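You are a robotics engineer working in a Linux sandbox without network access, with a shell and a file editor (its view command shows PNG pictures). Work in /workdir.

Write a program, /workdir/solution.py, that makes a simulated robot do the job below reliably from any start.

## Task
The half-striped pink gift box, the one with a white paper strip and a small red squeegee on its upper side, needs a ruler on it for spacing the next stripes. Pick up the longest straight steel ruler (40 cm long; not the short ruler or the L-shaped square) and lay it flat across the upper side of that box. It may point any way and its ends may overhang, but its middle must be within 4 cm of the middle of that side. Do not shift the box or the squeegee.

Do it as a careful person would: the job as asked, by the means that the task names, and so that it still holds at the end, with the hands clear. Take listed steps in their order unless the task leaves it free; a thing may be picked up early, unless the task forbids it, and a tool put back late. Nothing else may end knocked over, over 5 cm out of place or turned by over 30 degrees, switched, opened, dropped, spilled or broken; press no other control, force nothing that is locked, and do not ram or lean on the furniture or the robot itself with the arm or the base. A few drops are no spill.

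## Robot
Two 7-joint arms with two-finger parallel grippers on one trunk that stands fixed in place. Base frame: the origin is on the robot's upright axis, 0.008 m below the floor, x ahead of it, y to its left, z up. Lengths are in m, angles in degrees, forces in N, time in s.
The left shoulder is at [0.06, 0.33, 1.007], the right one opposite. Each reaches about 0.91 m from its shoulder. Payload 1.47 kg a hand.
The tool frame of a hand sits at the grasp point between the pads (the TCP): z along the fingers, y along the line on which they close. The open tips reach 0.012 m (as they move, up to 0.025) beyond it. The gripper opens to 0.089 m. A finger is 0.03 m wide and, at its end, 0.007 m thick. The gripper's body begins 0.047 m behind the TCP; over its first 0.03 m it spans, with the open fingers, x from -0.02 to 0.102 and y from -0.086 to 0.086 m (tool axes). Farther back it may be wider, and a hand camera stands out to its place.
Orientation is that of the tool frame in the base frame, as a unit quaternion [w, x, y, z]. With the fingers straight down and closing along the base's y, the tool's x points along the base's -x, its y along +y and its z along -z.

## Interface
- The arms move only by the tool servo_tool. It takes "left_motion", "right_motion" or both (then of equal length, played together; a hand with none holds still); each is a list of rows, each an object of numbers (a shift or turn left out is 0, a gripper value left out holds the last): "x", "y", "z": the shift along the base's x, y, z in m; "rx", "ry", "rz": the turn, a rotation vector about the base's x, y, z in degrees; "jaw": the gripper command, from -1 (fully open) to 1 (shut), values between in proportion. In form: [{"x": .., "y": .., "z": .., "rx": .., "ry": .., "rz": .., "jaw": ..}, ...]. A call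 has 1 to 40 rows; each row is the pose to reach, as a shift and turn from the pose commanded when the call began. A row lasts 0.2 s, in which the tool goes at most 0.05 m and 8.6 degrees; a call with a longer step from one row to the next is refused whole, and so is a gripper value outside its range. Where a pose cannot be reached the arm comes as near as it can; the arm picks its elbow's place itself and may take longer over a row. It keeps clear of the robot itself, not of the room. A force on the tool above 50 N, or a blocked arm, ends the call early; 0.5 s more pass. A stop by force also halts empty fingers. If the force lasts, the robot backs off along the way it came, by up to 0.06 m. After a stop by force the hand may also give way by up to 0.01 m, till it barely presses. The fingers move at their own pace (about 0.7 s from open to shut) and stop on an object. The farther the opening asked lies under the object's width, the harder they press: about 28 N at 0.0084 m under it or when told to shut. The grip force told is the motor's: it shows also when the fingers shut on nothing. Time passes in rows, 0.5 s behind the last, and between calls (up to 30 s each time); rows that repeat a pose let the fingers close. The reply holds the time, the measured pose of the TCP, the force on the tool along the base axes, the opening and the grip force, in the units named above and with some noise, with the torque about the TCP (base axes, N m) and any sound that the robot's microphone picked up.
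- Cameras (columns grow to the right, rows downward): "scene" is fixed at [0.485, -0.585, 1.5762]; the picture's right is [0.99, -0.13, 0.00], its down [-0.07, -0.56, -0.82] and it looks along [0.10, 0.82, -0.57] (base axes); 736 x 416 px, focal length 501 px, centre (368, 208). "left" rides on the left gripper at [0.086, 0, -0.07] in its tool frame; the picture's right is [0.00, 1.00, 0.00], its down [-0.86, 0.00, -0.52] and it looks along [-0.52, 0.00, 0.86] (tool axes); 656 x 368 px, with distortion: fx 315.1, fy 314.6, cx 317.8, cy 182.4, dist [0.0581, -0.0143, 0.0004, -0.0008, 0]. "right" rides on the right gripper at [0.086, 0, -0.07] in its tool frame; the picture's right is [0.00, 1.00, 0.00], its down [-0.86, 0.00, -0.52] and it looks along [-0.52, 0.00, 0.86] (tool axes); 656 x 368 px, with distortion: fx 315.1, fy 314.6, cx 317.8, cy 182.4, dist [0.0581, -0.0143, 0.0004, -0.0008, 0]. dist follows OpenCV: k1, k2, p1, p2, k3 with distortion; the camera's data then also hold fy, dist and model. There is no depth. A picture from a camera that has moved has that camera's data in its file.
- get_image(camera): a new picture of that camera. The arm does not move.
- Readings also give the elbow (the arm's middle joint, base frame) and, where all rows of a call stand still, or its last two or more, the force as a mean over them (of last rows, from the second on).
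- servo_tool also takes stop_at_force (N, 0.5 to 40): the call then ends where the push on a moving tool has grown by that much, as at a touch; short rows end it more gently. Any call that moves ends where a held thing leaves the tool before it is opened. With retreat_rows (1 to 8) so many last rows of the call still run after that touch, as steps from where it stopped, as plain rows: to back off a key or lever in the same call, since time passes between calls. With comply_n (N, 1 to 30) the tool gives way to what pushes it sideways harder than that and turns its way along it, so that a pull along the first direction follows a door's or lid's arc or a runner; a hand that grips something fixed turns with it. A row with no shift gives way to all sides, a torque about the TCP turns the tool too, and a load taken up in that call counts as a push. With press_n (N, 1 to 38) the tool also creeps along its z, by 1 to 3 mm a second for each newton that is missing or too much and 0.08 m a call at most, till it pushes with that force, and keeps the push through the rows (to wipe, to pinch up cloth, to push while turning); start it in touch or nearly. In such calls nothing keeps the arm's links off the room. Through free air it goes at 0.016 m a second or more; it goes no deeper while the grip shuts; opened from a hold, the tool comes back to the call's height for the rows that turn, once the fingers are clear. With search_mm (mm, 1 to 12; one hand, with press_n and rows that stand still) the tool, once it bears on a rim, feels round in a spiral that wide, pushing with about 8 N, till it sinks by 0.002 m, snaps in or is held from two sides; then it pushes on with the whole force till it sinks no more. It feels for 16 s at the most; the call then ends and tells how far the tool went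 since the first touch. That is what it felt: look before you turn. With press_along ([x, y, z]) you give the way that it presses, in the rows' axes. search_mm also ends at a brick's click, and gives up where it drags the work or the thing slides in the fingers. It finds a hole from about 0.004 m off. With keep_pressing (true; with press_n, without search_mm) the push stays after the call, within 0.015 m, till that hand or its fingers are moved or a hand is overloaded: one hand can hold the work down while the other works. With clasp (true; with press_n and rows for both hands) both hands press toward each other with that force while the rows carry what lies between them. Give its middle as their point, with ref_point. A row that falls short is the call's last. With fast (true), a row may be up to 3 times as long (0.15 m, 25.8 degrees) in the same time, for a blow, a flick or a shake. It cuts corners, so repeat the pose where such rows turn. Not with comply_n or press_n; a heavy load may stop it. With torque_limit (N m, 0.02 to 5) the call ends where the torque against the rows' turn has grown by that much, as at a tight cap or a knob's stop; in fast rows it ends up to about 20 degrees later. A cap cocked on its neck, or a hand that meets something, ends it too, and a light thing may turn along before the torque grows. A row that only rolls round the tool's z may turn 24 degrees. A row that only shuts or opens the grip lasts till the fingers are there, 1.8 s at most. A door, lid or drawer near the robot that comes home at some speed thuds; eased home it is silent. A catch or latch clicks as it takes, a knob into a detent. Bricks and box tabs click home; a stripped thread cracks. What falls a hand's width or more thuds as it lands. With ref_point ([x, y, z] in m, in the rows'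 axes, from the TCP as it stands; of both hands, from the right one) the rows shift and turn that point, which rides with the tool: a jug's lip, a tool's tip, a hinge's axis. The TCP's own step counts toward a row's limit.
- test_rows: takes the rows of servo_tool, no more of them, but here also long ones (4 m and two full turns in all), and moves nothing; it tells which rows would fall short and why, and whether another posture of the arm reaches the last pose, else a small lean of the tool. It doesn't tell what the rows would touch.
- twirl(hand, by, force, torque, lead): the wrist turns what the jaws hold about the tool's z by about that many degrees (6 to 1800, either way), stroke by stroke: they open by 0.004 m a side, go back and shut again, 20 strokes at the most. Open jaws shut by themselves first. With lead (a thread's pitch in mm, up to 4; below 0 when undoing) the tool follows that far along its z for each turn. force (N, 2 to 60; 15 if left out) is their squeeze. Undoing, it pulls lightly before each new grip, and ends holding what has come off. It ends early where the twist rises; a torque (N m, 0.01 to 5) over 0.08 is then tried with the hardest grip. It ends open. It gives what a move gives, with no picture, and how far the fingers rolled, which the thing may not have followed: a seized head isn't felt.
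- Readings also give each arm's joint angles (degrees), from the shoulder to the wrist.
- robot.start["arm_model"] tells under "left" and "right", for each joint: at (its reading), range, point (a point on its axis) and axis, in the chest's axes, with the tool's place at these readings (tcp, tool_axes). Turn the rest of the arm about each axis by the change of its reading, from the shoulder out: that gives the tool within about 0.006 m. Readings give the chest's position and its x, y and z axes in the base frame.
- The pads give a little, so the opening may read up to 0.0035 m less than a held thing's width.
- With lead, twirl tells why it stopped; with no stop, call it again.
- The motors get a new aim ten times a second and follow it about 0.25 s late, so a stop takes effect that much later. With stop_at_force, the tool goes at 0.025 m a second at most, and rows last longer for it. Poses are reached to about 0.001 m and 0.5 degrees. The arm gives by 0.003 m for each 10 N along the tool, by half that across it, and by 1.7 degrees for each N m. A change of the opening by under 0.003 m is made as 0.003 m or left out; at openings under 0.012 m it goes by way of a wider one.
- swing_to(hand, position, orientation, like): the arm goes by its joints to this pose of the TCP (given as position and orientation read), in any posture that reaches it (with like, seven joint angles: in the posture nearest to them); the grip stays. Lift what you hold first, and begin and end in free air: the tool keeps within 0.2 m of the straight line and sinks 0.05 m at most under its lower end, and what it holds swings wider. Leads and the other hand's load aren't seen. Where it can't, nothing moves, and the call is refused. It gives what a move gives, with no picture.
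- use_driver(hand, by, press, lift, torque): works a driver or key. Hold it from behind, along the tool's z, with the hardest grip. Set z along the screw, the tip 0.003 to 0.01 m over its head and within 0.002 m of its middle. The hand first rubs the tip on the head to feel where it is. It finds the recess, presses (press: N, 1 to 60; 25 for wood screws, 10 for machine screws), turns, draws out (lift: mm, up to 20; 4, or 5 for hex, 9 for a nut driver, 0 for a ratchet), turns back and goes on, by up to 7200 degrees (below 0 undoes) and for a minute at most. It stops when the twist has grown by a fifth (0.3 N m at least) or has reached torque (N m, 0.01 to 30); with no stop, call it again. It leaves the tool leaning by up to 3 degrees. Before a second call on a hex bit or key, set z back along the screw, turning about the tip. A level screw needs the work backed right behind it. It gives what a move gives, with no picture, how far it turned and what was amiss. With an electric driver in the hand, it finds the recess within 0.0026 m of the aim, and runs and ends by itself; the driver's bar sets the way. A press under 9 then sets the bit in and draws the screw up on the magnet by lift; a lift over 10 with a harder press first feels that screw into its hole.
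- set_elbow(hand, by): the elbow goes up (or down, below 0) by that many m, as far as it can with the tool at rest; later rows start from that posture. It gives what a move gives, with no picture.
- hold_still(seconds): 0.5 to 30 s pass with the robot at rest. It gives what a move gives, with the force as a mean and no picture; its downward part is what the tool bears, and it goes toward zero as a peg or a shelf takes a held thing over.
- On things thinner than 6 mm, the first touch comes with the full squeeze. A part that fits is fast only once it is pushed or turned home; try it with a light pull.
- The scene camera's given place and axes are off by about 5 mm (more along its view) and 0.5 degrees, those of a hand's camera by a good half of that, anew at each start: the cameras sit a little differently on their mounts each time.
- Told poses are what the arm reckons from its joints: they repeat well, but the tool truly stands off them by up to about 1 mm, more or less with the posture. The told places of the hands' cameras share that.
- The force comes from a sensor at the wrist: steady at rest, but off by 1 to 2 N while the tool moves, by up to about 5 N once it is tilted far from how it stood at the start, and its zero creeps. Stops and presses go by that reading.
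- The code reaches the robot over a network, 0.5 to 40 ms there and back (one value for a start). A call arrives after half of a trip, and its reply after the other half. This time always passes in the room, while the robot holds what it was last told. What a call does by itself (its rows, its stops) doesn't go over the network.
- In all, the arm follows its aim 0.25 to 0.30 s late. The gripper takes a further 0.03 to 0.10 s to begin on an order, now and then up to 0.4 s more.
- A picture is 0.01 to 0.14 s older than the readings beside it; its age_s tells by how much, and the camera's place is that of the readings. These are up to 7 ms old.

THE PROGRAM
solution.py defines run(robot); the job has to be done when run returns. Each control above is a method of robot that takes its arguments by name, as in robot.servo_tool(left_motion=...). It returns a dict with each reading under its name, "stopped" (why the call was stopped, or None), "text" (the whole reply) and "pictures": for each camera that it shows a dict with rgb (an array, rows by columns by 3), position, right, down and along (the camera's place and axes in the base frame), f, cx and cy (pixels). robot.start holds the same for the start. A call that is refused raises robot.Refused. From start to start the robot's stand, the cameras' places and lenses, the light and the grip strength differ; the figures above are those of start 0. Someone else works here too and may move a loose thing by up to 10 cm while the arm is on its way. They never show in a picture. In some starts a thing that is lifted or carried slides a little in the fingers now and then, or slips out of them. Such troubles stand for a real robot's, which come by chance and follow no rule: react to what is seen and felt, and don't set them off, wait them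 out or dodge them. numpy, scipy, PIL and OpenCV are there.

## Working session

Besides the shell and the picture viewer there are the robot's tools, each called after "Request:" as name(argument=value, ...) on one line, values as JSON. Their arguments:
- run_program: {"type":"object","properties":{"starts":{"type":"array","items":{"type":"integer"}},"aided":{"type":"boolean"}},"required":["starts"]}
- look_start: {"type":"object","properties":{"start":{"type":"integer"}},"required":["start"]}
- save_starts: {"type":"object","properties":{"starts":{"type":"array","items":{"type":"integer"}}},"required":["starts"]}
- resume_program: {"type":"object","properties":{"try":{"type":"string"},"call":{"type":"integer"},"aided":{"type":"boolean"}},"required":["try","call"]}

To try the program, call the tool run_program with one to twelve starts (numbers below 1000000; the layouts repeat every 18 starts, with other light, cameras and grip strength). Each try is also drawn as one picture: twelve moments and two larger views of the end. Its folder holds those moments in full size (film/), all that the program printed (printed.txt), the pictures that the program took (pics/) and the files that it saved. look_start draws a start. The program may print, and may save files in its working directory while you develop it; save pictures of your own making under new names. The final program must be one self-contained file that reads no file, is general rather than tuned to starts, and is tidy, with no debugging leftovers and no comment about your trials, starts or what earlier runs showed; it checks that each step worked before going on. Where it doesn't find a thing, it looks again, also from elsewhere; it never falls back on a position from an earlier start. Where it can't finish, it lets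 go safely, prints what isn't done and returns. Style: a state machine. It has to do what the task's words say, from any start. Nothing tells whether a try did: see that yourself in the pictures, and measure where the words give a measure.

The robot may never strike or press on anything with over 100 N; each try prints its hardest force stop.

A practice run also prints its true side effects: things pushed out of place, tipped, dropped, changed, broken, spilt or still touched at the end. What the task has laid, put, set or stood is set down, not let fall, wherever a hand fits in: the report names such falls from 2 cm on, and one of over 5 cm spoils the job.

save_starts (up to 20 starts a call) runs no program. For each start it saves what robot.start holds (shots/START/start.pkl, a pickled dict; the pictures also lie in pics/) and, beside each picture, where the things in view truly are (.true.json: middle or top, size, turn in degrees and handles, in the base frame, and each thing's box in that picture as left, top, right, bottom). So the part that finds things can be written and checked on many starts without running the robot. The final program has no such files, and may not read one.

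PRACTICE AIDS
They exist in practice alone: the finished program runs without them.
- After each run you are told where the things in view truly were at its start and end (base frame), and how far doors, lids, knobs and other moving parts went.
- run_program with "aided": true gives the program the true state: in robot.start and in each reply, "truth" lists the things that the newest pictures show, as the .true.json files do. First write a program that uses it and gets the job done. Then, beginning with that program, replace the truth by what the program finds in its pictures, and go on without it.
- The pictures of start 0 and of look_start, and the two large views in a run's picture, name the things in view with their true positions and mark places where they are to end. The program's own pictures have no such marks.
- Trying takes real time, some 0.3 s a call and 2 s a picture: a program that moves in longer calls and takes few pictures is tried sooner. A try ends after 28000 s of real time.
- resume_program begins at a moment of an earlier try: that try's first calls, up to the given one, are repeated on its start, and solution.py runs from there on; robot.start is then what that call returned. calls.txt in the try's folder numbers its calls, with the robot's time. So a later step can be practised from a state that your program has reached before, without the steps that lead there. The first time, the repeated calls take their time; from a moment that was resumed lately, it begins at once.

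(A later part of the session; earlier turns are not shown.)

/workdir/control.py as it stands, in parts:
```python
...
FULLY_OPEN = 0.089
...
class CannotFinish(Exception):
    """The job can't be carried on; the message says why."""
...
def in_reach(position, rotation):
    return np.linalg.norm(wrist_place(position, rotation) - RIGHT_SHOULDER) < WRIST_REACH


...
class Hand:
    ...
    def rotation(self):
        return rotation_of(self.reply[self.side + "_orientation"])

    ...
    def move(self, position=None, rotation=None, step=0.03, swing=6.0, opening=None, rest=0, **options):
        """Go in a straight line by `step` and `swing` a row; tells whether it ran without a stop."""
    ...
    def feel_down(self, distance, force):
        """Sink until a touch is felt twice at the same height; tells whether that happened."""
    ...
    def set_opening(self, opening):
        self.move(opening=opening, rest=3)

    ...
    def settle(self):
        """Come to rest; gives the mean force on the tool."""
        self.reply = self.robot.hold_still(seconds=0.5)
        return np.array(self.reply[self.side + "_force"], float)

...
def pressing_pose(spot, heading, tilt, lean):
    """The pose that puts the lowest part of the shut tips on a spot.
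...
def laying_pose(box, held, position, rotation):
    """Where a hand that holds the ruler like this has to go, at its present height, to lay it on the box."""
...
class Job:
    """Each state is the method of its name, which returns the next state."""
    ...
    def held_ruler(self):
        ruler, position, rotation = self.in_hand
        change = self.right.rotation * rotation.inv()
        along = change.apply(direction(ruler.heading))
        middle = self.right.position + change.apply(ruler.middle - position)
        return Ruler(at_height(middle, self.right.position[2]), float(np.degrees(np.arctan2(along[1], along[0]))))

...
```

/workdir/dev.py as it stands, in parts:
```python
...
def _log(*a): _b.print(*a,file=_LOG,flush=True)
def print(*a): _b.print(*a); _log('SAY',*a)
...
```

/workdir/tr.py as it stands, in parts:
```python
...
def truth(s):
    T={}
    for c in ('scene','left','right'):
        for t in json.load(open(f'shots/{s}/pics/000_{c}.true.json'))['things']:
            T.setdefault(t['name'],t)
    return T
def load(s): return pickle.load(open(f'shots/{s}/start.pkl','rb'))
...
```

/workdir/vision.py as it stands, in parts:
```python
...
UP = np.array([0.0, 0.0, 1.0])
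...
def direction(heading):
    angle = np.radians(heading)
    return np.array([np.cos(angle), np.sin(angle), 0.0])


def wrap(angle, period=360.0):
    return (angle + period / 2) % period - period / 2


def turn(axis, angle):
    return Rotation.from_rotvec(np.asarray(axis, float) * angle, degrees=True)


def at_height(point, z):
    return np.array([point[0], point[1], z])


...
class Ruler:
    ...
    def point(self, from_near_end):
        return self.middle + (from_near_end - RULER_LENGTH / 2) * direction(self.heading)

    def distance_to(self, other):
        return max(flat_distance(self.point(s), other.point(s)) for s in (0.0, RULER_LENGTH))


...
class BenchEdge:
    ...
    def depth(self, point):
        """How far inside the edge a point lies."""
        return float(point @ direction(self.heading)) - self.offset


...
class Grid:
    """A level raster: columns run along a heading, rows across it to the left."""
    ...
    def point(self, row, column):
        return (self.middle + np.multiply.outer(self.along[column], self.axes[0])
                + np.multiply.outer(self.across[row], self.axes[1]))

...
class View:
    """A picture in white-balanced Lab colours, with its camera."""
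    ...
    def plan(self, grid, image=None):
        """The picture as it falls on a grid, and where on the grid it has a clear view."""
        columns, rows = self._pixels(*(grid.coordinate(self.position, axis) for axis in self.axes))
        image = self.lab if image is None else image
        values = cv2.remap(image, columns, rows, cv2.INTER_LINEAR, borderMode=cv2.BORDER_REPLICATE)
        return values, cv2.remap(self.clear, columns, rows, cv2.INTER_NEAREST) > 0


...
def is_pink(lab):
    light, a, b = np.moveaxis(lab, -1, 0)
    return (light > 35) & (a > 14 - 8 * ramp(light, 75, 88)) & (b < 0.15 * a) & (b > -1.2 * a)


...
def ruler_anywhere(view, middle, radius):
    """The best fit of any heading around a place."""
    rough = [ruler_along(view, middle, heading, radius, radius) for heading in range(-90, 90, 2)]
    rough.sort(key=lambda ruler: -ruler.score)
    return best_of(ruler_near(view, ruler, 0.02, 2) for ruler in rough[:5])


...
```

Request:
save_starts(starts=[2020,2021,2022,2023,2024,2025,2026,2027,2028,2029,2030,2031,2032,2033,2034,2035,2036,2037,2038,2039])

```text
shots/2020: start.pkl, pics/000_scene.true.json, pics/000_right.true.json, pics/000_left.true.json
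shots/2021: start.pkl, pics/000_scene.true.json, pics/000_right.true.json, pics/000_left.true.json
shots/2022: start.pkl, pics/000_scene.true.json, pics/000_right.true.json, pics/000_left.true.json
shots/2023: start.pkl, pics/000_scene.true.json, pics/000_right.true.json, pics/000_left.true.json
shots/2024: start.pkl, pics/000_scene.true.json, pics/000_right.true.json, pics/000_left.true.json
shots/2025: start.pkl, pics/000_scene.true.json, pics/000_right.true.json, pics/000_left.true.json
shots/2026: start.pkl, pics/000_scene.true.json, pics/000_right.true.json, pics/000_left.true.json
shots/2027: start.pkl, pics/000_scene.true.json, pics/000_right.true.json, pics/000_left.true.json
shots/2028: start.pkl, pics/000_scene.true.json, pics/000_right.true.json, pics/000_left.true.json
shots/2029: start.pkl, pics/000_scene.true.json, pics/000_right.true.json, pics/000_left.true.json
shots/2030: start.pkl, pics/000_scene.true.json, pics/000_right.true.json, pics/000_left.true.json
shots/2031: start.pkl, pics/000_scene.true.json, pics/000_right.true.json, pics/000_left.true.json
shots/2032: start.pkl, pics/000_scene.true.json, pics/000_right.true.json, pics/000_left.true.json
shots/2033: start.pkl, pics/000_scene.true.json, pics/000_right.true.json, pics/000_left.true.json
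shots/2034: start.pkl, pics/000_scene.true.json, pics/000_right.true.json, pics/000_left.true.json
shots/2035: start.pkl, pics/000_scene.true.json, pics/000_right.true.json, pics/000_left.true.json
shots/2036: start.pkl, pics/000_scene.true.json, pics/000_right.true.json, pics/000_left.true.json
shots/2037: start.pkl, pics/000_scene.true.json, pics/000_right.true.json, pics/000_left.true.json
shots/2038: start.pkl, pics/000_scene.true.json, pics/000_right.true.json, pics/000_left.true.json
shots/2039: start.pkl, pics/000_scene.true.json, pics/000_right.true.json, pics/000_left.true.json
```

Request:
save_starts(starts=[2040,2041,2042,2043,2044,2045,2046,2047,2048,2049,2050,2051,2052,2053,2054,2055,2056,2057,2058,2059])

```text
shots/2040: start.pkl, pics/000_scene.true.json, pics/000_right.true.json, pics/000_left.true.json
shots/2041: start.pkl, pics/000_scene.true.json, pics/000_right.true.json, pics/000_left.true.json
shots/2042: start.pkl, pics/000_scene.true.json, pics/000_right.true.json, pics/000_left.true.json
shots/2043: start.pkl, pics/000_scene.true.json, pics/000_right.true.json, pics/000_left.true.json
shots/2044: start.pkl, pics/000_scene.true.json, pics/000_right.true.json, pics/000_left.true.json
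shots/2045: start.pkl, pics/000_scene.true.json, pics/000_right.true.json, pics/000_left.true.json
shots/2046: start.pkl, pics/000_scene.true.json, pics/000_right.true.json, pics/000_left.true.json
shots/2047: start.pkl, pics/000_scene.true.json, pics/000_right.true.json, pics/000_left.true.json
shots/2048: start.pkl, pics/000_scene.true.json, pics/000_right.true.json, pics/000_left.true.json
shots/2049: start.pkl, pics/000_scene.true.json, pics/000_right.true.json, pics/000_left.true.json
shots/2050: start.pkl, pics/000_scene.true.json, pics/000_right.true.json, pics/000_left.true.json
shots/2051: start.pkl, pics/000_scene.true.json, pics/000_right.true.json, pics/000_left.true.json
shots/2052: start.pkl, pics/000_scene.true.json, pics/000_right.true.json, pics/000_left.true.json
shots/2053: start.pkl, pics/000_scene.true.json, pics/000_right.true.json, pics/000_left.true.json
shots/2054: start.pkl, pics/000_scene.true.json, pics/000_right.true.json, pics/000_left.true.json
shots/2055: start.pkl, pics/000_scene.true.json, pics/000_right.true.json, pics/000_left.true.json
shots/2056: start.pkl, pics/000_scene.true.json, pics/000_right.true.json, pics/000_left.true.json
shots/2057: start.pkl, pics/000_scene.true.json, pics/000_right.true.json, pics/000_left.true.json
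shots/2058: start.pkl, pics/000_scene.true.json, pics/000_right.true.json, pics/000_left.true.json
shots/2059: start.pkl, pics/000_scene.true.json, pics/000_right.true.json, pics/000_left.true.json
```

Request:
save_starts(starts=[2060,2061,2062,2063,2064,2065,2066,2067,2068,2069,2070,2071,2072,2073,2074,2075,2076,2077,2078,27])

```text
shots/2060: start.pkl, pics/000_scene.true.json, pics/000_right.true.json, pics/000_left.true.json
shots/2061: start.pkl, pics/000_scene.true.json, pics/000_right.true.json, pics/000_left.true.json
shots/2062: start.pkl, pics/000_scene.true.json, pics/000_right.true.json, pics/000_left.true.json
shots/2063: start.pkl, pics/000_scene.true.json, pics/000_right.true.json, pics/000_left.true.json
shots/2064: start.pkl, pics/000_scene.true.json, pics/000_right.true.json, pics/000_left.true.json
shots/2065: start.pkl, pics/000_scene.true.json, pics/000_right.true.json, pics/000_left.true.json
shots/2066: start.pkl, pics/000_scene.true.json, pics/000_right.true.json, pics/000_left.true.json
shots/2067: start.pkl, pics/000_scene.true.json, pics/000_right.true.json, pics/000_left.true.json
shots/2068: start.pkl, pics/000_scene.true.json, pics/000_right.true.json, pics/000_left.true.json
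shots/2069: start.pkl, pics/000_scene.true.json, pics/000_right.true.json, pics/000_left.true.json
shots/2070: start.pkl, pics/000_scene.true.json, pics/000_right.true.json, pics/000_left.true.json
shots/2071: start.pkl, pics/000_scene.true.json, pics/000_right.true.json, pics/000_left.true.json
shots/2072: start.pkl, pics/000_scene.true.json, pics/000_right.true.json, pics/000_left.true.json
shots/2073: start.pkl, pics/000_scene.true.json, pics/000_right.true.json, pics/000_left.true.json
shots/2074: start.pkl, pics/000_scene.true.json, pics/000_right.true.json, pics/000_left.true.json
shots/2075: start.pkl, pics/000_scene.true.json, pics/000_right.true.json, pics/000_left.true.json
shots/2076: start.pkl, pics/000_scene.true.json, pics/000_right.true.json, pics/000_left.true.json
shots/2077: start.pkl, pics/000_scene.true.json, pics/000_right.true.json, pics/000_left.true.json
shots/2078: start.pkl, pics/000_scene.true.json, pics/000_right.true.json, pics/000_left.true.json
shots/27: start.pkl, pics/000_scene.true.json, pics/000_right.true.json, pics/000_left.true.json
```

```bash
cd /workdir && nproc && cat > col2.py <<'E'
from ev import *
import os,glob
from multiprocessing import Pool
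cv2.setNumThreads(1)
def one(s):
    d=tr.load(s);T=tr.truth(s);top=T['gift box upper side'];bc=np.array(top['top']);out=[]
    t=T['long steel ruler']
    for c in ('left','right','scene'):
        v=View(d,c);g=Grid(bc,top['yaw'],0.05,0.09);lab,cl=v.plan(g)
        r=None
        if c=='scene': r=ruler_anywhere(v,at_height([0.65,-0.14],t['centre'][2]),0.35);r=(r.score,r.distance_to(Ruler(np.array(t['centre']),t['yaw']+180)))
        if cl.sum()<200: continue
        raw=np.median(v.plan(g,v.camera['rgb'].astype(np.float32))[0][cl],0)
        out.append((s,c,raw,np.median(lab[cl],0),is_pink(lab[cl]).mean(),r))
    return out
R=sum(Pool(4).map(one,sorted(map(int,os.listdir('shots')))),[])
raw=np.array([r[2] for r in R if r[1]=='left'])
print('left G pct',np.percentile(raw[:,1],[0,5,25,50,75,90,95,100]),[r[2] for r in R if r[0]==27])
ok=[r for r in R if r[2][0]<250]
print('R/B',np.percentile([r[2][0]/r[2][2] for r in ok],[0,1,5,50,95,99,100]))
print('G/RB',np.percentile([r[2][1]/np.sqrt(r[2][0]*r[2][2]) for r in ok],[0,1,5,50,95,99,100]))
for key,name in ((lambda r:r[4],'frac'),(lambda r:r[3][1],'a'),(lambda r:-r[2][1],'G'),(lambda r:r[2][1],'G'),(lambda r:-r[3][2]/r[3][1],'hue')):
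    print(name)
    for r in sorted(R,key=key)[:5]: print('  ',*r)
print('scene ruler',sorted([(round(r[5][0],2),round(r[5][1],3),r[0]) for r in R if r[5]])[:10], sorted([(round(r[5][1],3),r[0]) for r in R if r[5]])[-5:])
m={s:tr.load(s)['pictures']['right']['rgb'].reshape(-1,3).mean(0) for s in map(int,os.listdir('shots'))}
k=sorted(m,key=lambda s:m[s].mean());print('right dark',[(s,m[s].round()) for s in k[:4]],'bright',[(s,m[s].round()) for s in k[-4:]])
E
OMP_NUM_THREADS=1 python col2.py
```

```text
2
left G pct [113.531 121.182 138.656 149.698 161.664 179.684 189.41  216.906] [array([254.68 , 216.906, 249.609], dtype=float32), array([220.85 , 160.654, 188.375], dtype=float32)]
R/B [0.979 1.023 1.042 1.143 1.25  1.291 1.31 ]
G/RB [0.725 0.73  0.739 0.753 0.773 0.78  0.805]
frac
   2031 scene [231.473 158.559 193.762] [ 71.856  28.337 -10.558] 0.9915966386554622 (0.7969493865966797, 0.011328774155365035)
   2064 scene [188.188 135.188 173.938] [ 70.511  29.605 -16.897] 0.9926739926739927 (0.8081856966018677, 0.02072026699371225)
   0 left [154.562 113.531 148.594] [ 65.857  28.284 -12.56 ] 1.0 None
   0 scene [215.158 161.205 209.988] [ 74.736  29.893 -16.588] 1.0 (0.7851401567459106, 0.0031376010332206596)
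   1 left [199.325 136.998 167.52 ] [ 68.687  29.132 -12.541] 1.0 None
a
   2036 scene [244.518 184.652 215.   ] [ 74.767  23.797 -13.395] 1.0 (0.8685896396636963, 0.0031980659427619323)
   2036 left [250.855 189.115 223.982] [ 74.719  25.167 -14.871] 1.0 None
   2065 scene [184.314 124.781 158.137] [60.392 25.554 -9.145] 1.0 (0.8491584658622742, 0.008630495483884068)
   2043 scene [197.732 149.438 186.25 ] [64.486 25.688 -9.642] 1.0 (0.8909790515899658, 0.0033041885289446724)
   2021 left [254.531 198.664 247.676] [ 78.838  25.699 -17.577] 1.0 None
G
   27 left [254.68  216.906 249.609] [ 84.165  26.539 -18.171] 1.0 None
   2066 scene [254.594 206.406 251.098] [ 81.023  27.364 -18.691] 1.0 (0.6703857183456421, 0.008547396503701206)
   2021 left [254.531 198.664 247.676] [ 78.838  25.699 -17.577] 1.0 None
   2045 left [254.844 192.983 245.807] [ 77.15   29.237 -18.844] 1.0 None
   9 scene [254.836 190.309 230.463] [ 75.982  28.527 -19.412] 1.0 (0.8204016089439392, 0.006786297330776995)
G
   0 left [154.562 113.531 148.594] [ 65.857  28.284 -12.56 ] 1.0 None
   17 left [171.564 117.098 134.561] [ 68.386  29.898 -12.833] 1.0 None
   2030 left [184.656 118.    143.281] [ 69.108  30.161 -13.237] 1.0 None
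   2057 left [172.813 118.133 143.523] [ 69.568  29.843 -13.426] 1.0 None
   2034 left [170.531 118.358 147.249] [ 73.499  31.308 -13.937] 1.0 None
hue
   2013 scene [184.895 130.658 172.631] [67.153 27.51  -8.728] 1.0 (0.8846932053565979, 0.008452668130566814)
   2037 scene [202.25  147.18  184.988] [67.064 26.92  -8.574] 1.0 (0.8553588390350342, 0.012585230256626449)
   2073 scene [229.391 152.594 181.666] [69.938 28.087 -9.742] 1.0 (0.8175173401832581, 0.006755600188491546)
   2010 scene [209.523 139.605 171.625] [66.576 27.281 -9.608] 1.0 (0.850680947303772, 0.006230944245296832)
   2065 scene [184.314 124.781 158.137] [60.392 25.554 -9.145] 1.0 (0.8491584658622742, 0.008630495483884068)
scene ruler [(0.67, 0.009, 2066), (0.72, 0.008, 2054), (0.73, 0.01, 4), (0.73, 0.013, 2032), (0.74, 0.009, 2069), (0.74, 0.01, 14), (0.76, 0.009, 2040), (0.76, 0.011, 2049), (0.76, 0.014, 2034), (0.77, 0.008, 6)] [(0.021, 2002), (0.021, 2064), (0.023, 2), (0.024, 2057), (0.025, 2026)]
right dark [(2019, array([81., 71., 64.])), (16, array([86., 78., 72.])), (1, array([88., 78., 72.])), (3, array([92., 80., 70.]))] bright [(2045, array([138., 124., 112.])), (2061, array([144., 127., 118.])), (2077, array([149., 126., 116.])), (7, array([147., 134., 120.]))]
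```

```bash
cd /workdir && cat vision.py control.py dev.py > solution.py && cat summ.py
```

```text
import sys,re,glob
for f in sorted(glob.glob(f'runs/{sys.argv[1]}*/log.txt')):
    t=open(f).read()
    st=''.join({'measure_bench':'m','find_box':'b','stage_hand':'h','find_ruler':'r','slide':'S','grip':'G','lift':'L','carry':'C','set_down':'D','check':'K','recover':'!'}[x] for x in re.findall(r'STATE (\w+)',t))
    g=lambda p:' '.join('%.2f'%float(x) for x in re.findall(p,t))
    w=re.findall(r' w (0\.00\d\d?) ([\d.]+)',t)
    print(f[5:-8],st,'near',g(r'ruler_near.*score=([\d.]+)'),'off',' '.join('%.0f'%(float(x)*1e3) for x in re.findall(r' off ([\d.]+)\n',t)),'band',g(r'band_in_place ([\d.]+)'),'any',g(r'ruler_anywhere.*score=([\d.]+)'),'w',(min(w),max(w)[0]) if w else '',
          'size',re.findall(r'find_box.*array\((\[[^]]*\])\)\)',t)[-1:], 'None' if 'None' in t else '', [x[:40] for x in re.findall(r'SAY (.*)',t) if not x.startswith('Done')])
```

Request:
run_program(starts=[27,2021,2045,2019,2077,2066,2036,2030])

```text
start 27: the program ran to its end; ended at 131 s after 80 calls; force stops 0; side effects: none; picture: runs/013_start27/film.png
truly, at the start (base frame, m): long steel ruler middle [0.815, 0.037, 0.808], turned -162.0 degrees; gift box upper side top [0.687, 0.219, 1.078], turned -59.0 degrees; glued strip end middle [0.49, 0.281, 1.038], its own corners [[0.466, 0.268, 1.026], [0.513, 0.295, 1.026], [0.513, 0.295, 1.051], [0.466, 0.267, 1.051]], 38% lying open; glued strip end middle [0.492, 0.282, 0.984], its own corners [[0.47, 0.269, 0.971], [0.513, 0.295, 0.971], [0.513, 0.295, 0.996], [0.47, 0.269, 0.996]], 38% lying open; glued strip middle [0.613, 0.34, 1.078], its own corners [[0.766, 0.443, 1.076], [0.448, 0.258, 1.077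], [0.46, 0.237, 1.077], [0.778, 0.422, 1.076]], 100% lying open; glued strip end middle [0.488, 0.28, 0.929], its own corners [[0.463, 0.265, 0.917], [0.513, 0.295, 0.917], [0.513, 0.295, 0.942], [0.463, 0.265, 0.942]], 42% lying open; red squeegee middle [0.663, 0.344, 1.081], turned -59.0 degrees; glued strip end middle [0.49, 0.281, 0.875], its own corners [[0.466, 0.267, 0.862], [0.513, 0.295, 0.862], [0.513, 0.295, 0.887], [0.466, 0.267, 0.887]], 34% lying open
truly, at the end (base frame, m): long steel ruler middle [0.671, 0.221, 1.079], turned -151.0 degrees; gift box upper side top [0.687, 0.219, 1.078], turned -59.0 degrees; glued strip end middle [0.49, 0.281, 1.038], its own corners [[0.466, 0.267, 1.026], [0.513, 0.295, 1.026], [0.513, 0.295, 1.051], [0.466, 0.267, 1.051]], 38% lying open; glued strip end middle [0.492, 0.282, 0.984], its own corners [[0.47, 0.269, 0.971], [0.513, 0.295, 0.971], [0.513, 0.295, 0.996], [0.47, 0.269, 0.996]], 38% lying open; glued strip end middle [0.488, 0.28, 0.929], its own corners [[0.463, 0.265, 0.917], [0.513, 0.295, 0.917], [0.513, 0.295, 0.942], [0.463, 0.265, 0.942]], 42% lying open; glued strip middle [0.613, 0.34, 1.078], its own corners [[0.766, 0.443, 1.076], [0.448, 0.258, 1.077], [0.46, 0.237, 1.077], [0.778, 0.422, 1.076]], 100% lying open; red squeegee middle [0.663, 0.344, 1.081], turned -59.0 degrees; glued strip end middle [0.49, 0.281, 0.875], its own corners [[0.466, 0.267, 0.862], [0.514, 0.295, 0.862], [0.514, 0.295, 0.887], [0.466, 0.267, 0.887]], 34% lying open; half-striped gift box middle [0.676, 0.236, 0.942], turned -59.0 degrees; paper offcut middle [0.738, 0.072, 0.806], its own corners [[0.745, 0.095, 0.806], [0.715, 0.067, 0.806], [0.731, 0.049, 0.806], [0.762, 0.078, 0.806]], 100% lying open
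truly, parts that move: tool drawer slides from 0 (shut) to 300 (open) mm: 0 at the start, 0 to 0 on the way, 0 at the end
Done: the ruler lies on the box, 1.6 cm from the middle of its upper side.

start 2021: the program ran to its end; ended at 132 s after 80 calls; force stops 0; side effects: none; picture: runs/013_start2021/film.png
truly, at the start (base frame, m): long steel ruler middle [0.758, 0.118, 0.801], turned -162.0 degrees; gift box upper side top [0.628, 0.299, 1.071], turned -59.0 degrees; glued strip end middle [0.431, 0.361, 1.03], its own corners [[0.407, 0.346, 1.018], [0.454, 0.375, 1.018], [0.454, 0.375, 1.043], [0.407, 0.346, 1.043]], 38% lying open; glued strip end middle [0.432, 0.361, 0.976], its own corners [[0.411, 0.348, 0.963], [0.454, 0.375, 0.963], [0.454, 0.375, 0.988], [0.411, 0.348, 0.988]], 38% lying open; glued strip middle [0.553, 0.42, 1.07], its own corners [[0.706, 0.523, 1.068], [0.389, 0.337, 1.069], [0.401, 0.316, 1.069], [0.718, 0.502, 1.068]], 100% lying open; glued strip end middle [0.429, 0.359, 0.921], its own corners [[0.404, 0.344, 0.909], [0.454, 0.375, 0.909], [0.454, 0.375, 0.934], [0.404, 0.344, 0.934]], 42% lying open; red squeegee middle [0.604, 0.424, 1.073], turned -59.0 degrees; glued strip end middle [0.431, 0.36, 0.867], its own corners [[0.407, 0.346, 0.854], [0.454, 0.375, 0.854], [0.454, 0.375, 0.879], [0.407, 0.346, 0.879]], 34% lying open
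truly, at the end (base frame, m): long steel ruler middle [0.61, 0.308, 1.071], turned -149.0 degrees; gift box upper side top [0.628, 0.299, 1.071], turned -59.0 degrees; glued strip end middle [0.431, 0.36, 1.03], its own corners [[0.407, 0.346, 1.018], [0.454, 0.375, 1.018], [0.454, 0.375, 1.043], [0.407, 0.346, 1.043]], 38% lying open; glued strip end middle [0.432, 0.361, 0.976], its own corners [[0.411, 0.348, 0.963], [0.454, 0.375, 0.963], [0.454, 0.375, 0.988], [0.411, 0.348, 0.988]], 38% lying open; glued strip end middle [0.429, 0.359, 0.921], its own corners [[0.404, 0.344, 0.909], [0.454, 0.375, 0.909], [0.454, 0.375, 0.934], [0.404, 0.344, 0.934]], 42% lying open; glued strip middle [0.553, 0.42, 1.07], its own corners [[0.706, 0.523, 1.068], [0.389, 0.337, 1.069], [0.401, 0.316, 1.069], [0.718, 0.502, 1.068]], 100% lying open; glued strip end middle [0.431, 0.36, 0.867], its own corners [[0.407, 0.346, 0.854], [0.454, 0.375, 0.854], [0.454, 0.375, 0.879], [0.407, 0.346, 0.879]], 34% lying open; red squeegee middle [0.604, 0.424, 1.073], turned -59.0 degrees; half-striped gift box middle [0.617, 0.317, 0.934], turned -59.0 degrees; paper offcut middle [0.68, 0.153, 0.798], its own corners [[0.687, 0.176, 0.798], [0.657, 0.147, 0.798], [0.673, 0.13, 0.798], [0.704, 0.158, 0.798]], 100% lying open; paper scrap middle [0.488, -0.169, 0.798], its own corners [[0.497, -0.157, 0.798], [0.473, -0.165, 0.798], [0.478, -0.181, 0.798], [0.502, -0.173, 0.798]], 100% lying open
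truly, parts that move: tool drawer slides from 0 (shut) to 300 (open) mm: 0 at the start, 0 to 0 on the way, 0 at the end
Done: the ruler lies on the box, 1.1 cm from the middle of its upper side.

start 2045: the program ran to its end; ended at 131 s after 80 calls; force stops 0; side effects: none; picture: runs/013_start2045/film.png
truly, at the start (base frame, m): long steel ruler middle [0.733, 0.085, 0.801], turned -165.0 degrees; gift box upper side top [0.614, 0.273, 1.071], turned -62.0 degrees; glued strip end middle [0.422, 0.346, 0.977], its own corners [[0.4, 0.334, 0.964], [0.445, 0.358, 0.964], [0.445, 0.358, 0.989], [0.4, 0.335, 0.989]], 38% lying open; glued strip middle [0.546, 0.397, 1.07], its own corners [[0.705, 0.492, 1.069], [0.377, 0.324, 1.069], [0.388, 0.302, 1.07], [0.716, 0.471, 1.069]], 100% lying open; glued strip end middle [0.419, 0.344, 0.922], its own corners [[0.393, 0.331, 0.91], [0.445, 0.358, 0.91], [0.445, 0.358, 0.935], [0.393, 0.331, 0.935]], 42% lying open; red squeegee middle [0.597, 0.399, 1.074], turned -62.0 degrees; glued strip end middle [0.421, 0.345, 0.868], its own corners [[0.396, 0.332, 0.855], [0.445, 0.358, 0.855], [0.445, 0.358, 0.88], [0.396, 0.332, 0.88]], 34% lying open; half-striped gift box middle [0.604, 0.291, 0.935], turned -62.0 degrees
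truly, at the end (base frame, m): long steel ruler middle [0.599, 0.282, 1.071], turned -153.0 degrees; gift box upper side top [0.614, 0.273, 1.071], turned -62.0 degrees; glued strip end middle [0.42, 0.346, 1.031], its own corners [[0.396, 0.333, 1.019], [0.445, 0.358, 1.019], [0.445, 0.358, 1.044], [0.396, 0.333, 1.044]], 38% lying open; glued strip end middle [0.422, 0.346, 0.977], its own corners [[0.4, 0.334, 0.964], [0.445, 0.358, 0.964], [0.445, 0.358, 0.989], [0.4, 0.334, 0.989]], 38% lying open; glued strip end middle [0.419, 0.344, 0.922], its own corners [[0.393, 0.331, 0.91], [0.445, 0.358, 0.91], [0.445, 0.358, 0.935], [0.393, 0.331, 0.935]], 42% lying open; glued strip middle [0.546, 0.398, 1.07], its own corners [[0.705, 0.492, 1.069], [0.377, 0.324, 1.07], [0.388, 0.303, 1.07], [0.716, 0.471, 1.069]], 100% lying open; red squeegee middle [0.597, 0.399, 1.074], turned -62.0 degrees; glued strip end middle [0.421, 0.345, 0.868], its own corners [[0.396, 0.332, 0.855], [0.445, 0.358, 0.855], [0.445, 0.358, 0.88], [0.396, 0.332, 0.88]], 34% lying open; half-striped gift box middle [0.604, 0.291, 0.935], turned -62.0 degrees; paper offcut middle [0.658, 0.124, 0.799], its own corners [[0.666, 0.146, 0.799], [0.634, 0.119, 0.799], [0.649, 0.101, 0.799], [0.681, 0.128, 0.799]], 100% lying open; paper scrap middle [0.447, -0.186, 0.799], its own corners [[0.457, -0.175, 0.799], [0.432, -0.181, 0.798], [0.436, -0.198, 0.798], [0.461, -0.191, 0.799]], 100% lying open
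truly, parts that move: tool drawer slides from 0 (shut) to 300 (open) mm: 0 at the start, 0 to 0 on the way, 0 at the end
Done: the ruler lies on the box, 1.1 cm from the middle of its upper side.

start 2019: the program ran to its end; ended at 133 s after 80 calls; force stops 0; side effects: none; picture: runs/013_start2019/film.png
truly, at the start (base frame, m): long steel ruler middle [0.793, 0.065, 0.795], turned -167.0 degrees; gift box upper side top [0.678, 0.256, 1.065], turned -63.0 degrees; glued strip end middle [0.486, 0.332, 1.025], its own corners [[0.462, 0.32, 1.013], [0.511, 0.344, 1.013], [0.511, 0.344, 1.038], [0.462, 0.32, 1.038]], 38% lying open; glued strip end middle [0.488, 0.333, 0.971], its own corners [[0.466, 0.321, 0.958], [0.511, 0.344, 0.958], [0.511, 0.344, 0.983], [0.466, 0.321, 0.983]], 38% lying open; glued strip middle [0.613, 0.381, 1.065], its own corners [[0.773, 0.473, 1.062], [0.443, 0.312, 1.064], [0.453, 0.29, 1.064], [0.784, 0.451, 1.062]], 100% lying open; glued strip end middle [0.485, 0.331, 0.916], its own corners [[0.458, 0.318, 0.904], [0.511, 0.344, 0.904], [0.511, 0.344, 0.929], [0.458, 0.318, 0.929]], 42% lying open; red squeegee middle [0.664, 0.382, 1.068], turned -63.0 degrees; glued strip end middle [0.487, 0.332, 0.862], its own corners [[0.462, 0.319, 0.849], [0.511, 0.344, 0.849], [0.511, 0.344, 0.874], [0.462, 0.319, 0.874]], 34% lying open
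truly, at the end (base frame, m): long steel ruler middle [0.67, 0.272, 1.066], turned -154.0 degrees; gift box upper side top [0.678, 0.256, 1.065], turned -63.0 degrees; glued strip end middle [0.486, 0.332, 1.025], its own corners [[0.462, 0.32, 1.013], [0.511, 0.344, 1.013], [0.511, 0.344, 1.038], [0.462, 0.32, 1.038]], 38% lying open; glued strip end middle [0.488, 0.333, 0.971], its own corners [[0.466, 0.321, 0.958], [0.511, 0.344, 0.958], [0.511, 0.344, 0.983], [0.465, 0.321, 0.983]], 38% lying open; glued strip end middle [0.485, 0.331, 0.916], its own corners [[0.458, 0.318, 0.904], [0.511, 0.344, 0.904], [0.511, 0.344, 0.929], [0.458, 0.318, 0.929]], 42% lying open; glued strip middle [0.613, 0.381, 1.065], its own corners [[0.773, 0.473, 1.063], [0.443, 0.312, 1.064], [0.453, 0.289, 1.064], [0.784, 0.451, 1.063]], 100% lying open; red squeegee middle [0.664, 0.382, 1.068], turned -63.0 degrees; half-striped gift box middle [0.669, 0.274, 0.929], turned -63.0 degrees; glued strip end middle [0.487, 0.332, 0.862], its own corners [[0.462, 0.319, 0.849], [0.511, 0.344, 0.849], [0.511, 0.344, 0.874], [0.462, 0.319, 0.874]], 34% lying open; paper offcut middle [0.719, 0.105, 0.793], its own corners [[0.728, 0.128, 0.793], [0.695, 0.102, 0.793], [0.71, 0.083, 0.793], [0.743, 0.109, 0.793]], 100% lying open; paper scrap middle [0.502, -0.2, 0.793], its own corners [[0.512, -0.189, 0.793], [0.487, -0.195, 0.792], [0.491, -0.211, 0.793], [0.516, -0.205, 0.793]], 100% lying open
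truly, parts that move: tool drawer slides from 0 (shut) to 300 (open) mm: 0 at the start, 0 to 0 on the way, 0 at the end
Done: the ruler lies on the box, 0.1 cm from the middle of its upper side.

start 2077: the program ran to its end; ended at 106 s after 63 calls; force stops 0; side effects: none; picture: runs/013_start2077/film.png
truly, at the start (base frame, m): long steel ruler middle [0.734, -0.12, 0.8], turned -173.0 degrees; gift box upper side top [0.641, 0.083, 1.07], turned -70.0 degrees; glued strip end middle [0.459, 0.18, 1.03], its own corners [[0.433, 0.171, 1.017], [0.485, 0.19, 1.017], [0.485, 0.19, 1.042], [0.433, 0.171, 1.042]], 38% lying open; glued strip end middle [0.461, 0.181, 0.975], its own corners [[0.437, 0.172, 0.963], [0.485, 0.19, 0.963], [0.485, 0.19, 0.988], [0.437, 0.172, 0.988]], 38% lying open; glued strip middle [0.591, 0.215, 1.069], its own corners [[0.76, 0.288, 1.067], [0.413, 0.165, 1.068], [0.422, 0.142, 1.068], [0.769, 0.265, 1.067]], 100% lying open; red squeegee middle [0.641, 0.209, 1.073], turned -70.0 degrees; glued strip end middle [0.458, 0.179, 0.921], its own corners [[0.43, 0.169, 0.908], [0.485, 0.19, 0.908], [0.485, 0.19, 0.933], [0.43, 0.169, 0.933]], 42% lying open; glued strip end middle [0.459, 0.18, 0.866], its own corners [[0.434, 0.171, 0.854], [0.485, 0.19, 0.854], [0.485, 0.19, 0.879], [0.434, 0.171, 0.879]], 34% lying open; half-striped gift box middle [0.634, 0.102, 0.934], turned -70.0 degrees; glued strip end middle [0.718, 0.277, 1.03], its own corners [[0.69, 0.266, 1.017], [0.746, 0.287, 1.017], [0.746, 0.288, 1.042], [0.689, 0.266, 1.042]], 42% lying open
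truly, at the end (base frame, m): long steel ruler middle [0.632, 0.089, 1.07], turned -162.0 degrees; gift box upper side top [0.641, 0.083, 1.07], turned -70.0 degrees; glued strip end middle [0.459, 0.18, 1.03], its own corners [[0.433, 0.171, 1.017], [0.485, 0.19, 1.017], [0.485, 0.19, 1.042], [0.433, 0.171, 1.042]], 38% lying open; glued strip end middle [0.461, 0.181, 0.975], its own corners [[0.437, 0.172, 0.963], [0.485, 0.19, 0.963], [0.485, 0.19, 0.988], [0.437, 0.172, 0.988]], 38% lying open; glued strip end middle [0.458, 0.179, 0.921], its own corners [[0.43, 0.169, 0.908], [0.485, 0.19, 0.908], [0.485, 0.19, 0.933], [0.43, 0.169, 0.933]], 42% lying open; glued strip middle [0.591, 0.215, 1.069], its own corners [[0.76, 0.288, 1.067], [0.413, 0.165, 1.068], [0.422, 0.142, 1.068], [0.769, 0.265, 1.067]], 100% lying open; glued strip end middle [0.459, 0.18, 0.866], its own corners [[0.434, 0.171, 0.854], [0.485, 0.19, 0.854], [0.485, 0.19, 0.879], [0.434, 0.171, 0.879]], 34% lying open; red squeegee middle [0.641, 0.209, 1.073], turned -70.0 degrees; half-striped gift box middle [0.634, 0.102, 0.934], turned -70.0 degrees; paper offcut middle [0.665, -0.071, 0.797], its own corners [[0.676, -0.05, 0.797], [0.64, -0.072, 0.797], [0.653, -0.093, 0.797], [0.689, -0.07, 0.797]], 100% lying open; paper scrap middle [0.414, -0.35, 0.797], its own corners [[0.426, -0.34, 0.797], [0.4, -0.343, 0.797], [0.402, -0.36, 0.797], [0.428, -0.357, 0.797]], 100% lying open
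truly, parts that move: tool drawer slides from 0 (shut) to 300 (open) mm: 0 at the start, 0 to 0 on the way, 0 at the end
Done: the ruler lies on the box, 1.1 cm from the middle of its upper side.

start 2066: the program ran to its end; ended at 105 s after 63 calls; force stops 0; side effects: none; picture: runs/013_start2066/film.png
truly, at the start (base frame, m): long steel ruler middle [0.742, -0.003, 0.801], turned -168.0 degrees; gift box upper side top [0.63, 0.19, 1.071], turned -64.0 degrees; glued strip end middle [0.44, 0.27, 1.031], its own corners [[0.415, 0.258, 1.018], [0.465, 0.282, 1.018], [0.465, 0.282, 1.043], [0.415, 0.258, 1.043]], 38% lying open; glued strip end middle [0.442, 0.27, 0.976], its own corners [[0.419, 0.259, 0.964], [0.465, 0.281, 0.964], [0.465, 0.281, 0.989], [0.419, 0.259, 0.989]], 38% lying open; glued strip middle [0.568, 0.316, 1.07], its own corners [[0.73, 0.405, 1.069], [0.396, 0.25, 1.069], [0.406, 0.227, 1.069], [0.74, 0.383, 1.069]], 100% lying open; red squeegee middle [0.619, 0.316, 1.074], turned -64.0 degrees; glued strip end middle [0.438, 0.269, 0.922], its own corners [[0.412, 0.256, 0.909], [0.465, 0.281, 0.909], [0.465, 0.281, 0.934], [0.412, 0.256, 0.934]], 42% lying open; paper scrap middle [0.445, -0.263, 0.798], its own corners [[0.456, -0.252, 0.798], [0.431, -0.257, 0.798], [0.435, -0.274, 0.798], [0.46, -0.268, 0.798]], 100% lying open; glued strip end middle [0.44, 0.269, 0.867], its own corners [[0.415, 0.257, 0.855], [0.465, 0.281, 0.855], [0.465, 0.281, 0.88], [0.415, 0.257, 0.88]], 34% lying open
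truly, at the end (base frame, m): long steel ruler middle [0.611, 0.191, 1.071], turned -155.0 degrees; gift box upper side top [0.63, 0.19, 1.071], turned -64.0 degrees; glued strip end middle [0.44, 0.27, 1.031], its own corners [[0.415, 0.258, 1.018], [0.465, 0.281, 1.018], [0.465, 0.281, 1.043], [0.415, 0.258, 1.043]], 38% lying open; glued strip end middle [0.442, 0.27, 0.976], its own corners [[0.419, 0.259, 0.964], [0.465, 0.281, 0.964], [0.465, 0.281, 0.989], [0.419, 0.259, 0.989]], 38% lying open; glued strip end middle [0.438, 0.269, 0.922], its own corners [[0.412, 0.256, 0.909], [0.465, 0.281, 0.909], [0.465, 0.281, 0.934], [0.412, 0.256, 0.934]], 42% lying open; glued strip middle [0.568, 0.316, 1.07], its own corners [[0.73, 0.405, 1.069], [0.396, 0.25, 1.069], [0.406, 0.227, 1.069], [0.74, 0.383, 1.069]], 100% lying open; glued strip end middle [0.44, 0.269, 0.867], its own corners [[0.416, 0.257, 0.855], [0.465, 0.281, 0.855], [0.465, 0.281, 0.88], [0.415, 0.257, 0.88]], 34% lying open; red squeegee middle [0.619, 0.316, 1.074], turned -64.0 degrees; half-striped gift box middle [0.622, 0.208, 0.935], turned -64.0 degrees; paper offcut middle [0.668, 0.039, 0.798], its own corners [[0.678, 0.061, 0.798], [0.644, 0.035, 0.798], [0.659, 0.016, 0.798], [0.692, 0.042, 0.798]], 100% lying open
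truly, parts that move: tool drawer slides from 0 (shut) to 300 (open) mm: 0 at the start, 0 to 0 on the way, 0 at the end
Done: the ruler lies on the box, 1.7 cm from the middle of its upper side.

start 2036: the program ran to its end; ended at 129 s after 80 calls; force stops 0; side effects: none; picture: runs/013_start2036/film.png
truly, at the start (base frame, m): long steel ruler middle [0.78, 0.076, 0.811], turned -163.0 degrees; gift box upper side top [0.655, 0.26, 1.081], turned -60.0 degrees; glued strip end middle [0.459, 0.326, 1.041], its own corners [[0.435, 0.312, 1.029], [0.483, 0.339, 1.029], [0.483, 0.339, 1.054], [0.435, 0.312, 1.054]], 38% lying open; glued strip end middle [0.461, 0.326, 0.987], its own corners [[0.439, 0.314, 0.974], [0.483, 0.339, 0.974], [0.483, 0.339, 0.999], [0.439, 0.314, 0.999]], 38% lying open; paper scrap middle [0.504, -0.205, 0.809], its own corners [[0.514, -0.193, 0.808], [0.49, -0.201, 0.808], [0.494, -0.217, 0.808], [0.519, -0.209, 0.809]], 100% lying open; glued strip middle [0.583, 0.382, 1.08], its own corners [[0.738, 0.482, 1.078], [0.416, 0.303, 1.079], [0.428, 0.281, 1.079], [0.75, 0.461, 1.078]], 100% lying open; glued strip end middle [0.457, 0.324, 0.932], its own corners [[0.432, 0.309, 0.92], [0.483, 0.339, 0.92], [0.483, 0.339, 0.945], [0.432, 0.309, 0.945]], 42% lying open
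truly, at the end (base frame, m): long steel ruler middle [0.642, 0.268, 1.081], turned -151.0 degrees; gift box upper side top [0.655, 0.26, 1.081], turned -60.0 degrees; glued strip end middle [0.459, 0.325, 1.041], its own corners [[0.435, 0.312, 1.029], [0.483, 0.339, 1.029], [0.483, 0.339, 1.054], [0.435, 0.312, 1.054]], 38% lying open; glued strip end middle [0.461, 0.326, 0.987], its own corners [[0.439, 0.313, 0.974], [0.483, 0.339, 0.974], [0.483, 0.339, 0.999], [0.439, 0.314, 0.999]], 38% lying open; glued strip end middle [0.457, 0.324, 0.932], its own corners [[0.432, 0.309, 0.92], [0.483, 0.339, 0.92], [0.483, 0.339, 0.945], [0.432, 0.309, 0.945]], 42% lying open; glued strip middle [0.583, 0.382, 1.08], its own corners [[0.738, 0.482, 1.078], [0.416, 0.303, 1.079], [0.428, 0.281, 1.079], [0.75, 0.461, 1.078]], 100% lying open; red squeegee middle [0.634, 0.385, 1.084], turned -60.0 degrees; glued strip end middle [0.459, 0.325, 0.878], its own corners [[0.435, 0.311, 0.865], [0.483, 0.339, 0.865], [0.483, 0.339, 0.89], [0.435, 0.311, 0.89]], 34% lying open; half-striped gift box middle [0.645, 0.277, 0.945], turned -60.0 degrees; paper offcut middle [0.704, 0.112, 0.809], its own corners [[0.712, 0.135, 0.808], [0.68, 0.107, 0.808], [0.696, 0.089, 0.808], [0.728, 0.117, 0.808]], 100% lying open
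truly, parts that move: tool drawer slides from 0 (shut) to 300 (open) mm: 0 at the start, 0 to 0 on the way, 0 at the end
Done: the ruler lies on the box, 0.9 cm from the middle of its upper side.

start 2030: the program ran to its end; ended at 104 s after 63 calls; force stops 0; side effects: none; picture: runs/013_start2030/film.png
truly, at the start (base frame, m): long steel ruler middle [0.742, -0.003, 0.804], turned -168.0 degrees; gift box upper side top [0.63, 0.19, 1.074], turned -64.0 degrees; glued strip end middle [0.44, 0.27, 1.034], its own corners [[0.415, 0.258, 1.021], [0.465, 0.282, 1.021], [0.465, 0.282, 1.046], [0.415, 0.258, 1.046]], 38% lying open; glued strip end middle [0.442, 0.27, 0.979], its own corners [[0.419, 0.259, 0.967], [0.465, 0.281, 0.967], [0.465, 0.281, 0.992], [0.419, 0.259, 0.992]], 38% lying open; glued strip middle [0.568, 0.316, 1.073], its own corners [[0.729, 0.405, 1.072], [0.396, 0.249, 1.072], [0.406, 0.227, 1.072], [0.74, 0.383, 1.072]], 100% lying open; glued strip end middle [0.438, 0.269, 0.925], its own corners [[0.412, 0.256, 0.912], [0.465, 0.281, 0.912], [0.465, 0.281, 0.937], [0.412, 0.256, 0.937]], 42% lying open; paper scrap middle [0.445, -0.263, 0.801], its own corners [[0.456, -0.252, 0.801], [0.431, -0.257, 0.801], [0.435, -0.274, 0.801], [0.46, -0.268, 0.801]], 100% lying open; red squeegee middle [0.619, 0.316, 1.076], turned -64.0 degrees
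truly, at the end (base frame, m): long steel ruler middle [0.624, 0.197, 1.074], turned -156.0 degrees; gift box upper side top [0.63, 0.19, 1.074], turned -64.0 degrees; glued strip end middle [0.44, 0.27, 1.034], its own corners [[0.415, 0.258, 1.021], [0.465, 0.281, 1.021], [0.465, 0.281, 1.046], [0.415, 0.258, 1.046]], 38% lying open; glued strip end middle [0.442, 0.27, 0.979], its own corners [[0.419, 0.259, 0.967], [0.465, 0.281, 0.967], [0.465, 0.281, 0.992], [0.419, 0.259, 0.992]], 38% lying open; glued strip end middle [0.438, 0.269, 0.925], its own corners [[0.412, 0.256, 0.912], [0.465, 0.281, 0.912], [0.465, 0.281, 0.937], [0.412, 0.256, 0.937]], 42% lying open; glued strip middle [0.568, 0.316, 1.073], its own corners [[0.729, 0.405, 1.072], [0.396, 0.249, 1.072], [0.406, 0.227, 1.072], [0.74, 0.383, 1.072]], 100% lying open; red squeegee middle [0.619, 0.316, 1.076], turned -64.0 degrees; glued strip end middle [0.44, 0.269, 0.87], its own corners [[0.416, 0.257, 0.858], [0.465, 0.281, 0.858], [0.465, 0.281, 0.883], [0.415, 0.257, 0.883]], 34% lying open; half-striped gift box middle [0.622, 0.208, 0.937], turned -64.0 degrees; paper offcut middle [0.668, 0.039, 0.801], its own corners [[0.678, 0.061, 0.801], [0.644, 0.035, 0.801], [0.659, 0.016, 0.801], [0.692, 0.042, 0.801]], 100% lying open; paper scrap middle [0.445, -0.263, 0.801], its own corners [[0.456, -0.252, 0.801], [0.431, -0.257, 0.801], [0.435, -0.274, 0.801], [0.46, -0.268, 0.801]], 100% lying open
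truly, parts that move: tool drawer slides from 0 (shut) to 300 (open) mm: 0 at the start, 0 to 0 on the way, 0 at the end
Done: the ruler lies on the box, 0.9 cm from the middle of its upper side.
```

```bash
cd /workdir && python summ.py 013 && cat > harness.py <<'E'

# ---- practice harness (never part of the final program)
def _truth(job):
    for cam in ('scene','right','left'):
        for t in job.robot.get_image(camera=cam).get('truth',[]):
            if t['name']=='long steel ruler':
                return Ruler(np.array(t['centre']),wrap(t['yaw'],180.0))
def _drop(job):
    h=job.right;p,r=h.position,h.rotation
    for _ in range(2): h.move(opening=FULLY_OPEN,rest=4)
    h.move(p-0.05*r.apply(UP),r,step=0.04);h.set_opening(0.0);h.move(p,r,step=0.005,stop_at_force=5)
    _log('HARNESS dropped at',p,'->',_truth(job))
def _shove(job,dx,dy,dh):
    "move the ruler by pressing near its middle"
    h=job.right;p0,r0=h.position,h.rotation;t=_truth(job)
    goal=Ruler(t.middle+[dx,dy,0],t.heading+dh)
    for k in range(3):
        t=_truth(job)
        if t.distance_to(goal)<0.015: break
        for place in np.arange((0.05,0.30,0.07)[k],0.02,-0.01):
            place=max(place,0.0)
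            s,r=pressing_pose(t.point(place),t.heading,20,10); sh=at_height(goal.point(place)-t.point(place),0)
            if in_reach(s,r) and in_reach(s+sh,r): break
        while job.edge.depth(t.point(place))<0.03:
            place+=0.01;s,r=pressing_pose(t.point(place),t.heading,0,10); sh=at_height(goal.point(place)-t.point(place),0)
        h.move(s+[0,-0.04,0.08],r,opening=0,rest=2);h.move(s+0.015*UP,r,step=0.02);f=h.settle()[2];h.feel_down(0.03,2)
        pr=dict(press_n=float(max(1,4+f)),press_along=[0,0,-1]);h.move(rest=2,**pr);h.move(h.position+sh,step=0.006,**pr)
        h.move(h.position+0.015*UP,step=0.004);h.move(h.position+[0,-0.04,0.08]);h.move(p0,r0,opening=FULLY_OPEN)
    _log('HARNESS shoved to',_truth(job),'wanted',goal)
def _once(name,action,nth=1):
    f=getattr(Job,name);n=[0]
    def g(self):
        n[0]+=1
        if n[0]==nth: action(self)
        return f(self)
    setattr(Job,name,g)
def _carry_drop(frac):
    def a(job):
        h=job.right;goal,rot=laying_pose(job.box,job.held_ruler(),h.position,h.rotation)
        h.move(h.position+frac*(goal-h.position),Rotation.from_rotvec(frac*(rot*h.rotation.inv()).as_rotvec())*h.rotation,step=0.015,swing=2);_drop(job)
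    _once('carry',a)
def _lift_drop(z):
    def a(job): job.right.move(job.right.position+z*UP,step=0.01);_drop(job)
    _once('lift',a)
def _lie(deg,slide,blind=False):
    def a(job):
        r,p,q=job.in_hand;job.in_hand=Ruler(p+turn(UP,deg).apply(r.middle-p)+slide*direction(r.heading),r.heading+deg),p,q
        if blind:
            f=Job.ruler_in_fingers
            def g(self,v): Job.ruler_in_fingers=f
            Job.ruler_in_fingers=g
    _once('carry',a)
def _moved(state,*d): _once(state,lambda job:_shove(job,*d))
def _giveup(state):
    def a(job): raise CannotFinish('harness')
    _once(state,a)
_run=run
def run(robot):
    test=_TESTS[tuple(np.round(robot.start['pictures']['scene']['position'],4).tolist())]
    print('TEST',test);eval(test);_run(robot)
E
cat > mk.py <<'E'
import sys,tr,numpy as np
T={}
for a in sys.argv[1:]:
    s,t=a.split('=',1);T[tuple(np.round(tr.load(int(s))['pictures']['scene']['position'],4).tolist())]=t
assert len(T)==len(sys.argv)-1
open('solution.py','w').write(''.join(open(f).read() for f in('vision.py','control.py','dev.py','harness.py'))+f'\n_TESTS={T!r}\n')
E
python mk.py '2000=_lift_drop(0.08)' '2001=_carry_drop(0.0)' '2002=_carry_drop(0.3)' '2003=_carry_drop(0.75)' '2004=_lie(12,0.0)' '2005=_lie(14,0.0,True)' '2006=_giveup("set_down")'
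```

```text
013_start2019 mbhrSrSrGLCDK near 0.91 0.77 0.74 0.64 off 6 4 1 16 band 0.91 0.85 0.66 any 0.85 0.75 w (('0.0008', '18.3'), '0.0012') size ['[0.2712, 0.2674]']  []
013_start2021 mbhrSrSrGLCDK near 0.87 0.75 0.65 0.63 off 12 2 0 9 band 0.90 0.89 0.72 any 0.82 0.78 w (('0.0008', '16.8'), '0.0008') size ['[0.2725, 0.2681]']  []
013_start2030 mbhrSrGLCDK near 0.83 0.63 0.62 off 4 6 3 band 0.84 0.65 any 0.82 0.73 w (('0.0008', '23.1'), '0.0008') size ['[0.2741, 0.2684]']  []
013_start2036 mbhrSrSrGLCDK near 0.85 0.73 0.62 0.63 off 3 4 2 10 band 0.90 0.84 0.71 any 0.86 0.73 w (('0.0008', '22.9'), '0.0008') size ['[0.2746, 0.2675]']  []
013_start2045 mbhrSrSrGLCDK near 0.87 0.70 0.67 0.62 off 11 8 2 5 band 0.90 0.86 0.70 any 0.81 0.74 w (('0.0008', '22.5'), '0.0008') size ['[0.2747, 0.269 ]']  []
013_start2066 mbhrSrGLCDK near 0.84 0.66 0.65 off 12 6 6 band 0.87 0.61 any 0.67 0.75 w (('0.0009', '15.0'), '0.0009') size ['[0.2758, 0.269 ]']  []
013_start2077 mbhrSrGLCDK near 0.81 0.67 0.63 off 12 13 8 band 0.82 0.67 any 0.86 0.74 w (('0.0008', '20.2'), '0.0008') size ['[0.2763, 0.2688]']  []
013_start27 mbhrSrSrGLCDK near 0.88 0.78 0.73 0.61 off 12 6 2 6 band 0.92 0.90 0.70 any 0.87 0.72 w (('0.0009', '21.7'), '0.0009') size ['[0.2731, 0.269 ]']  []
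```

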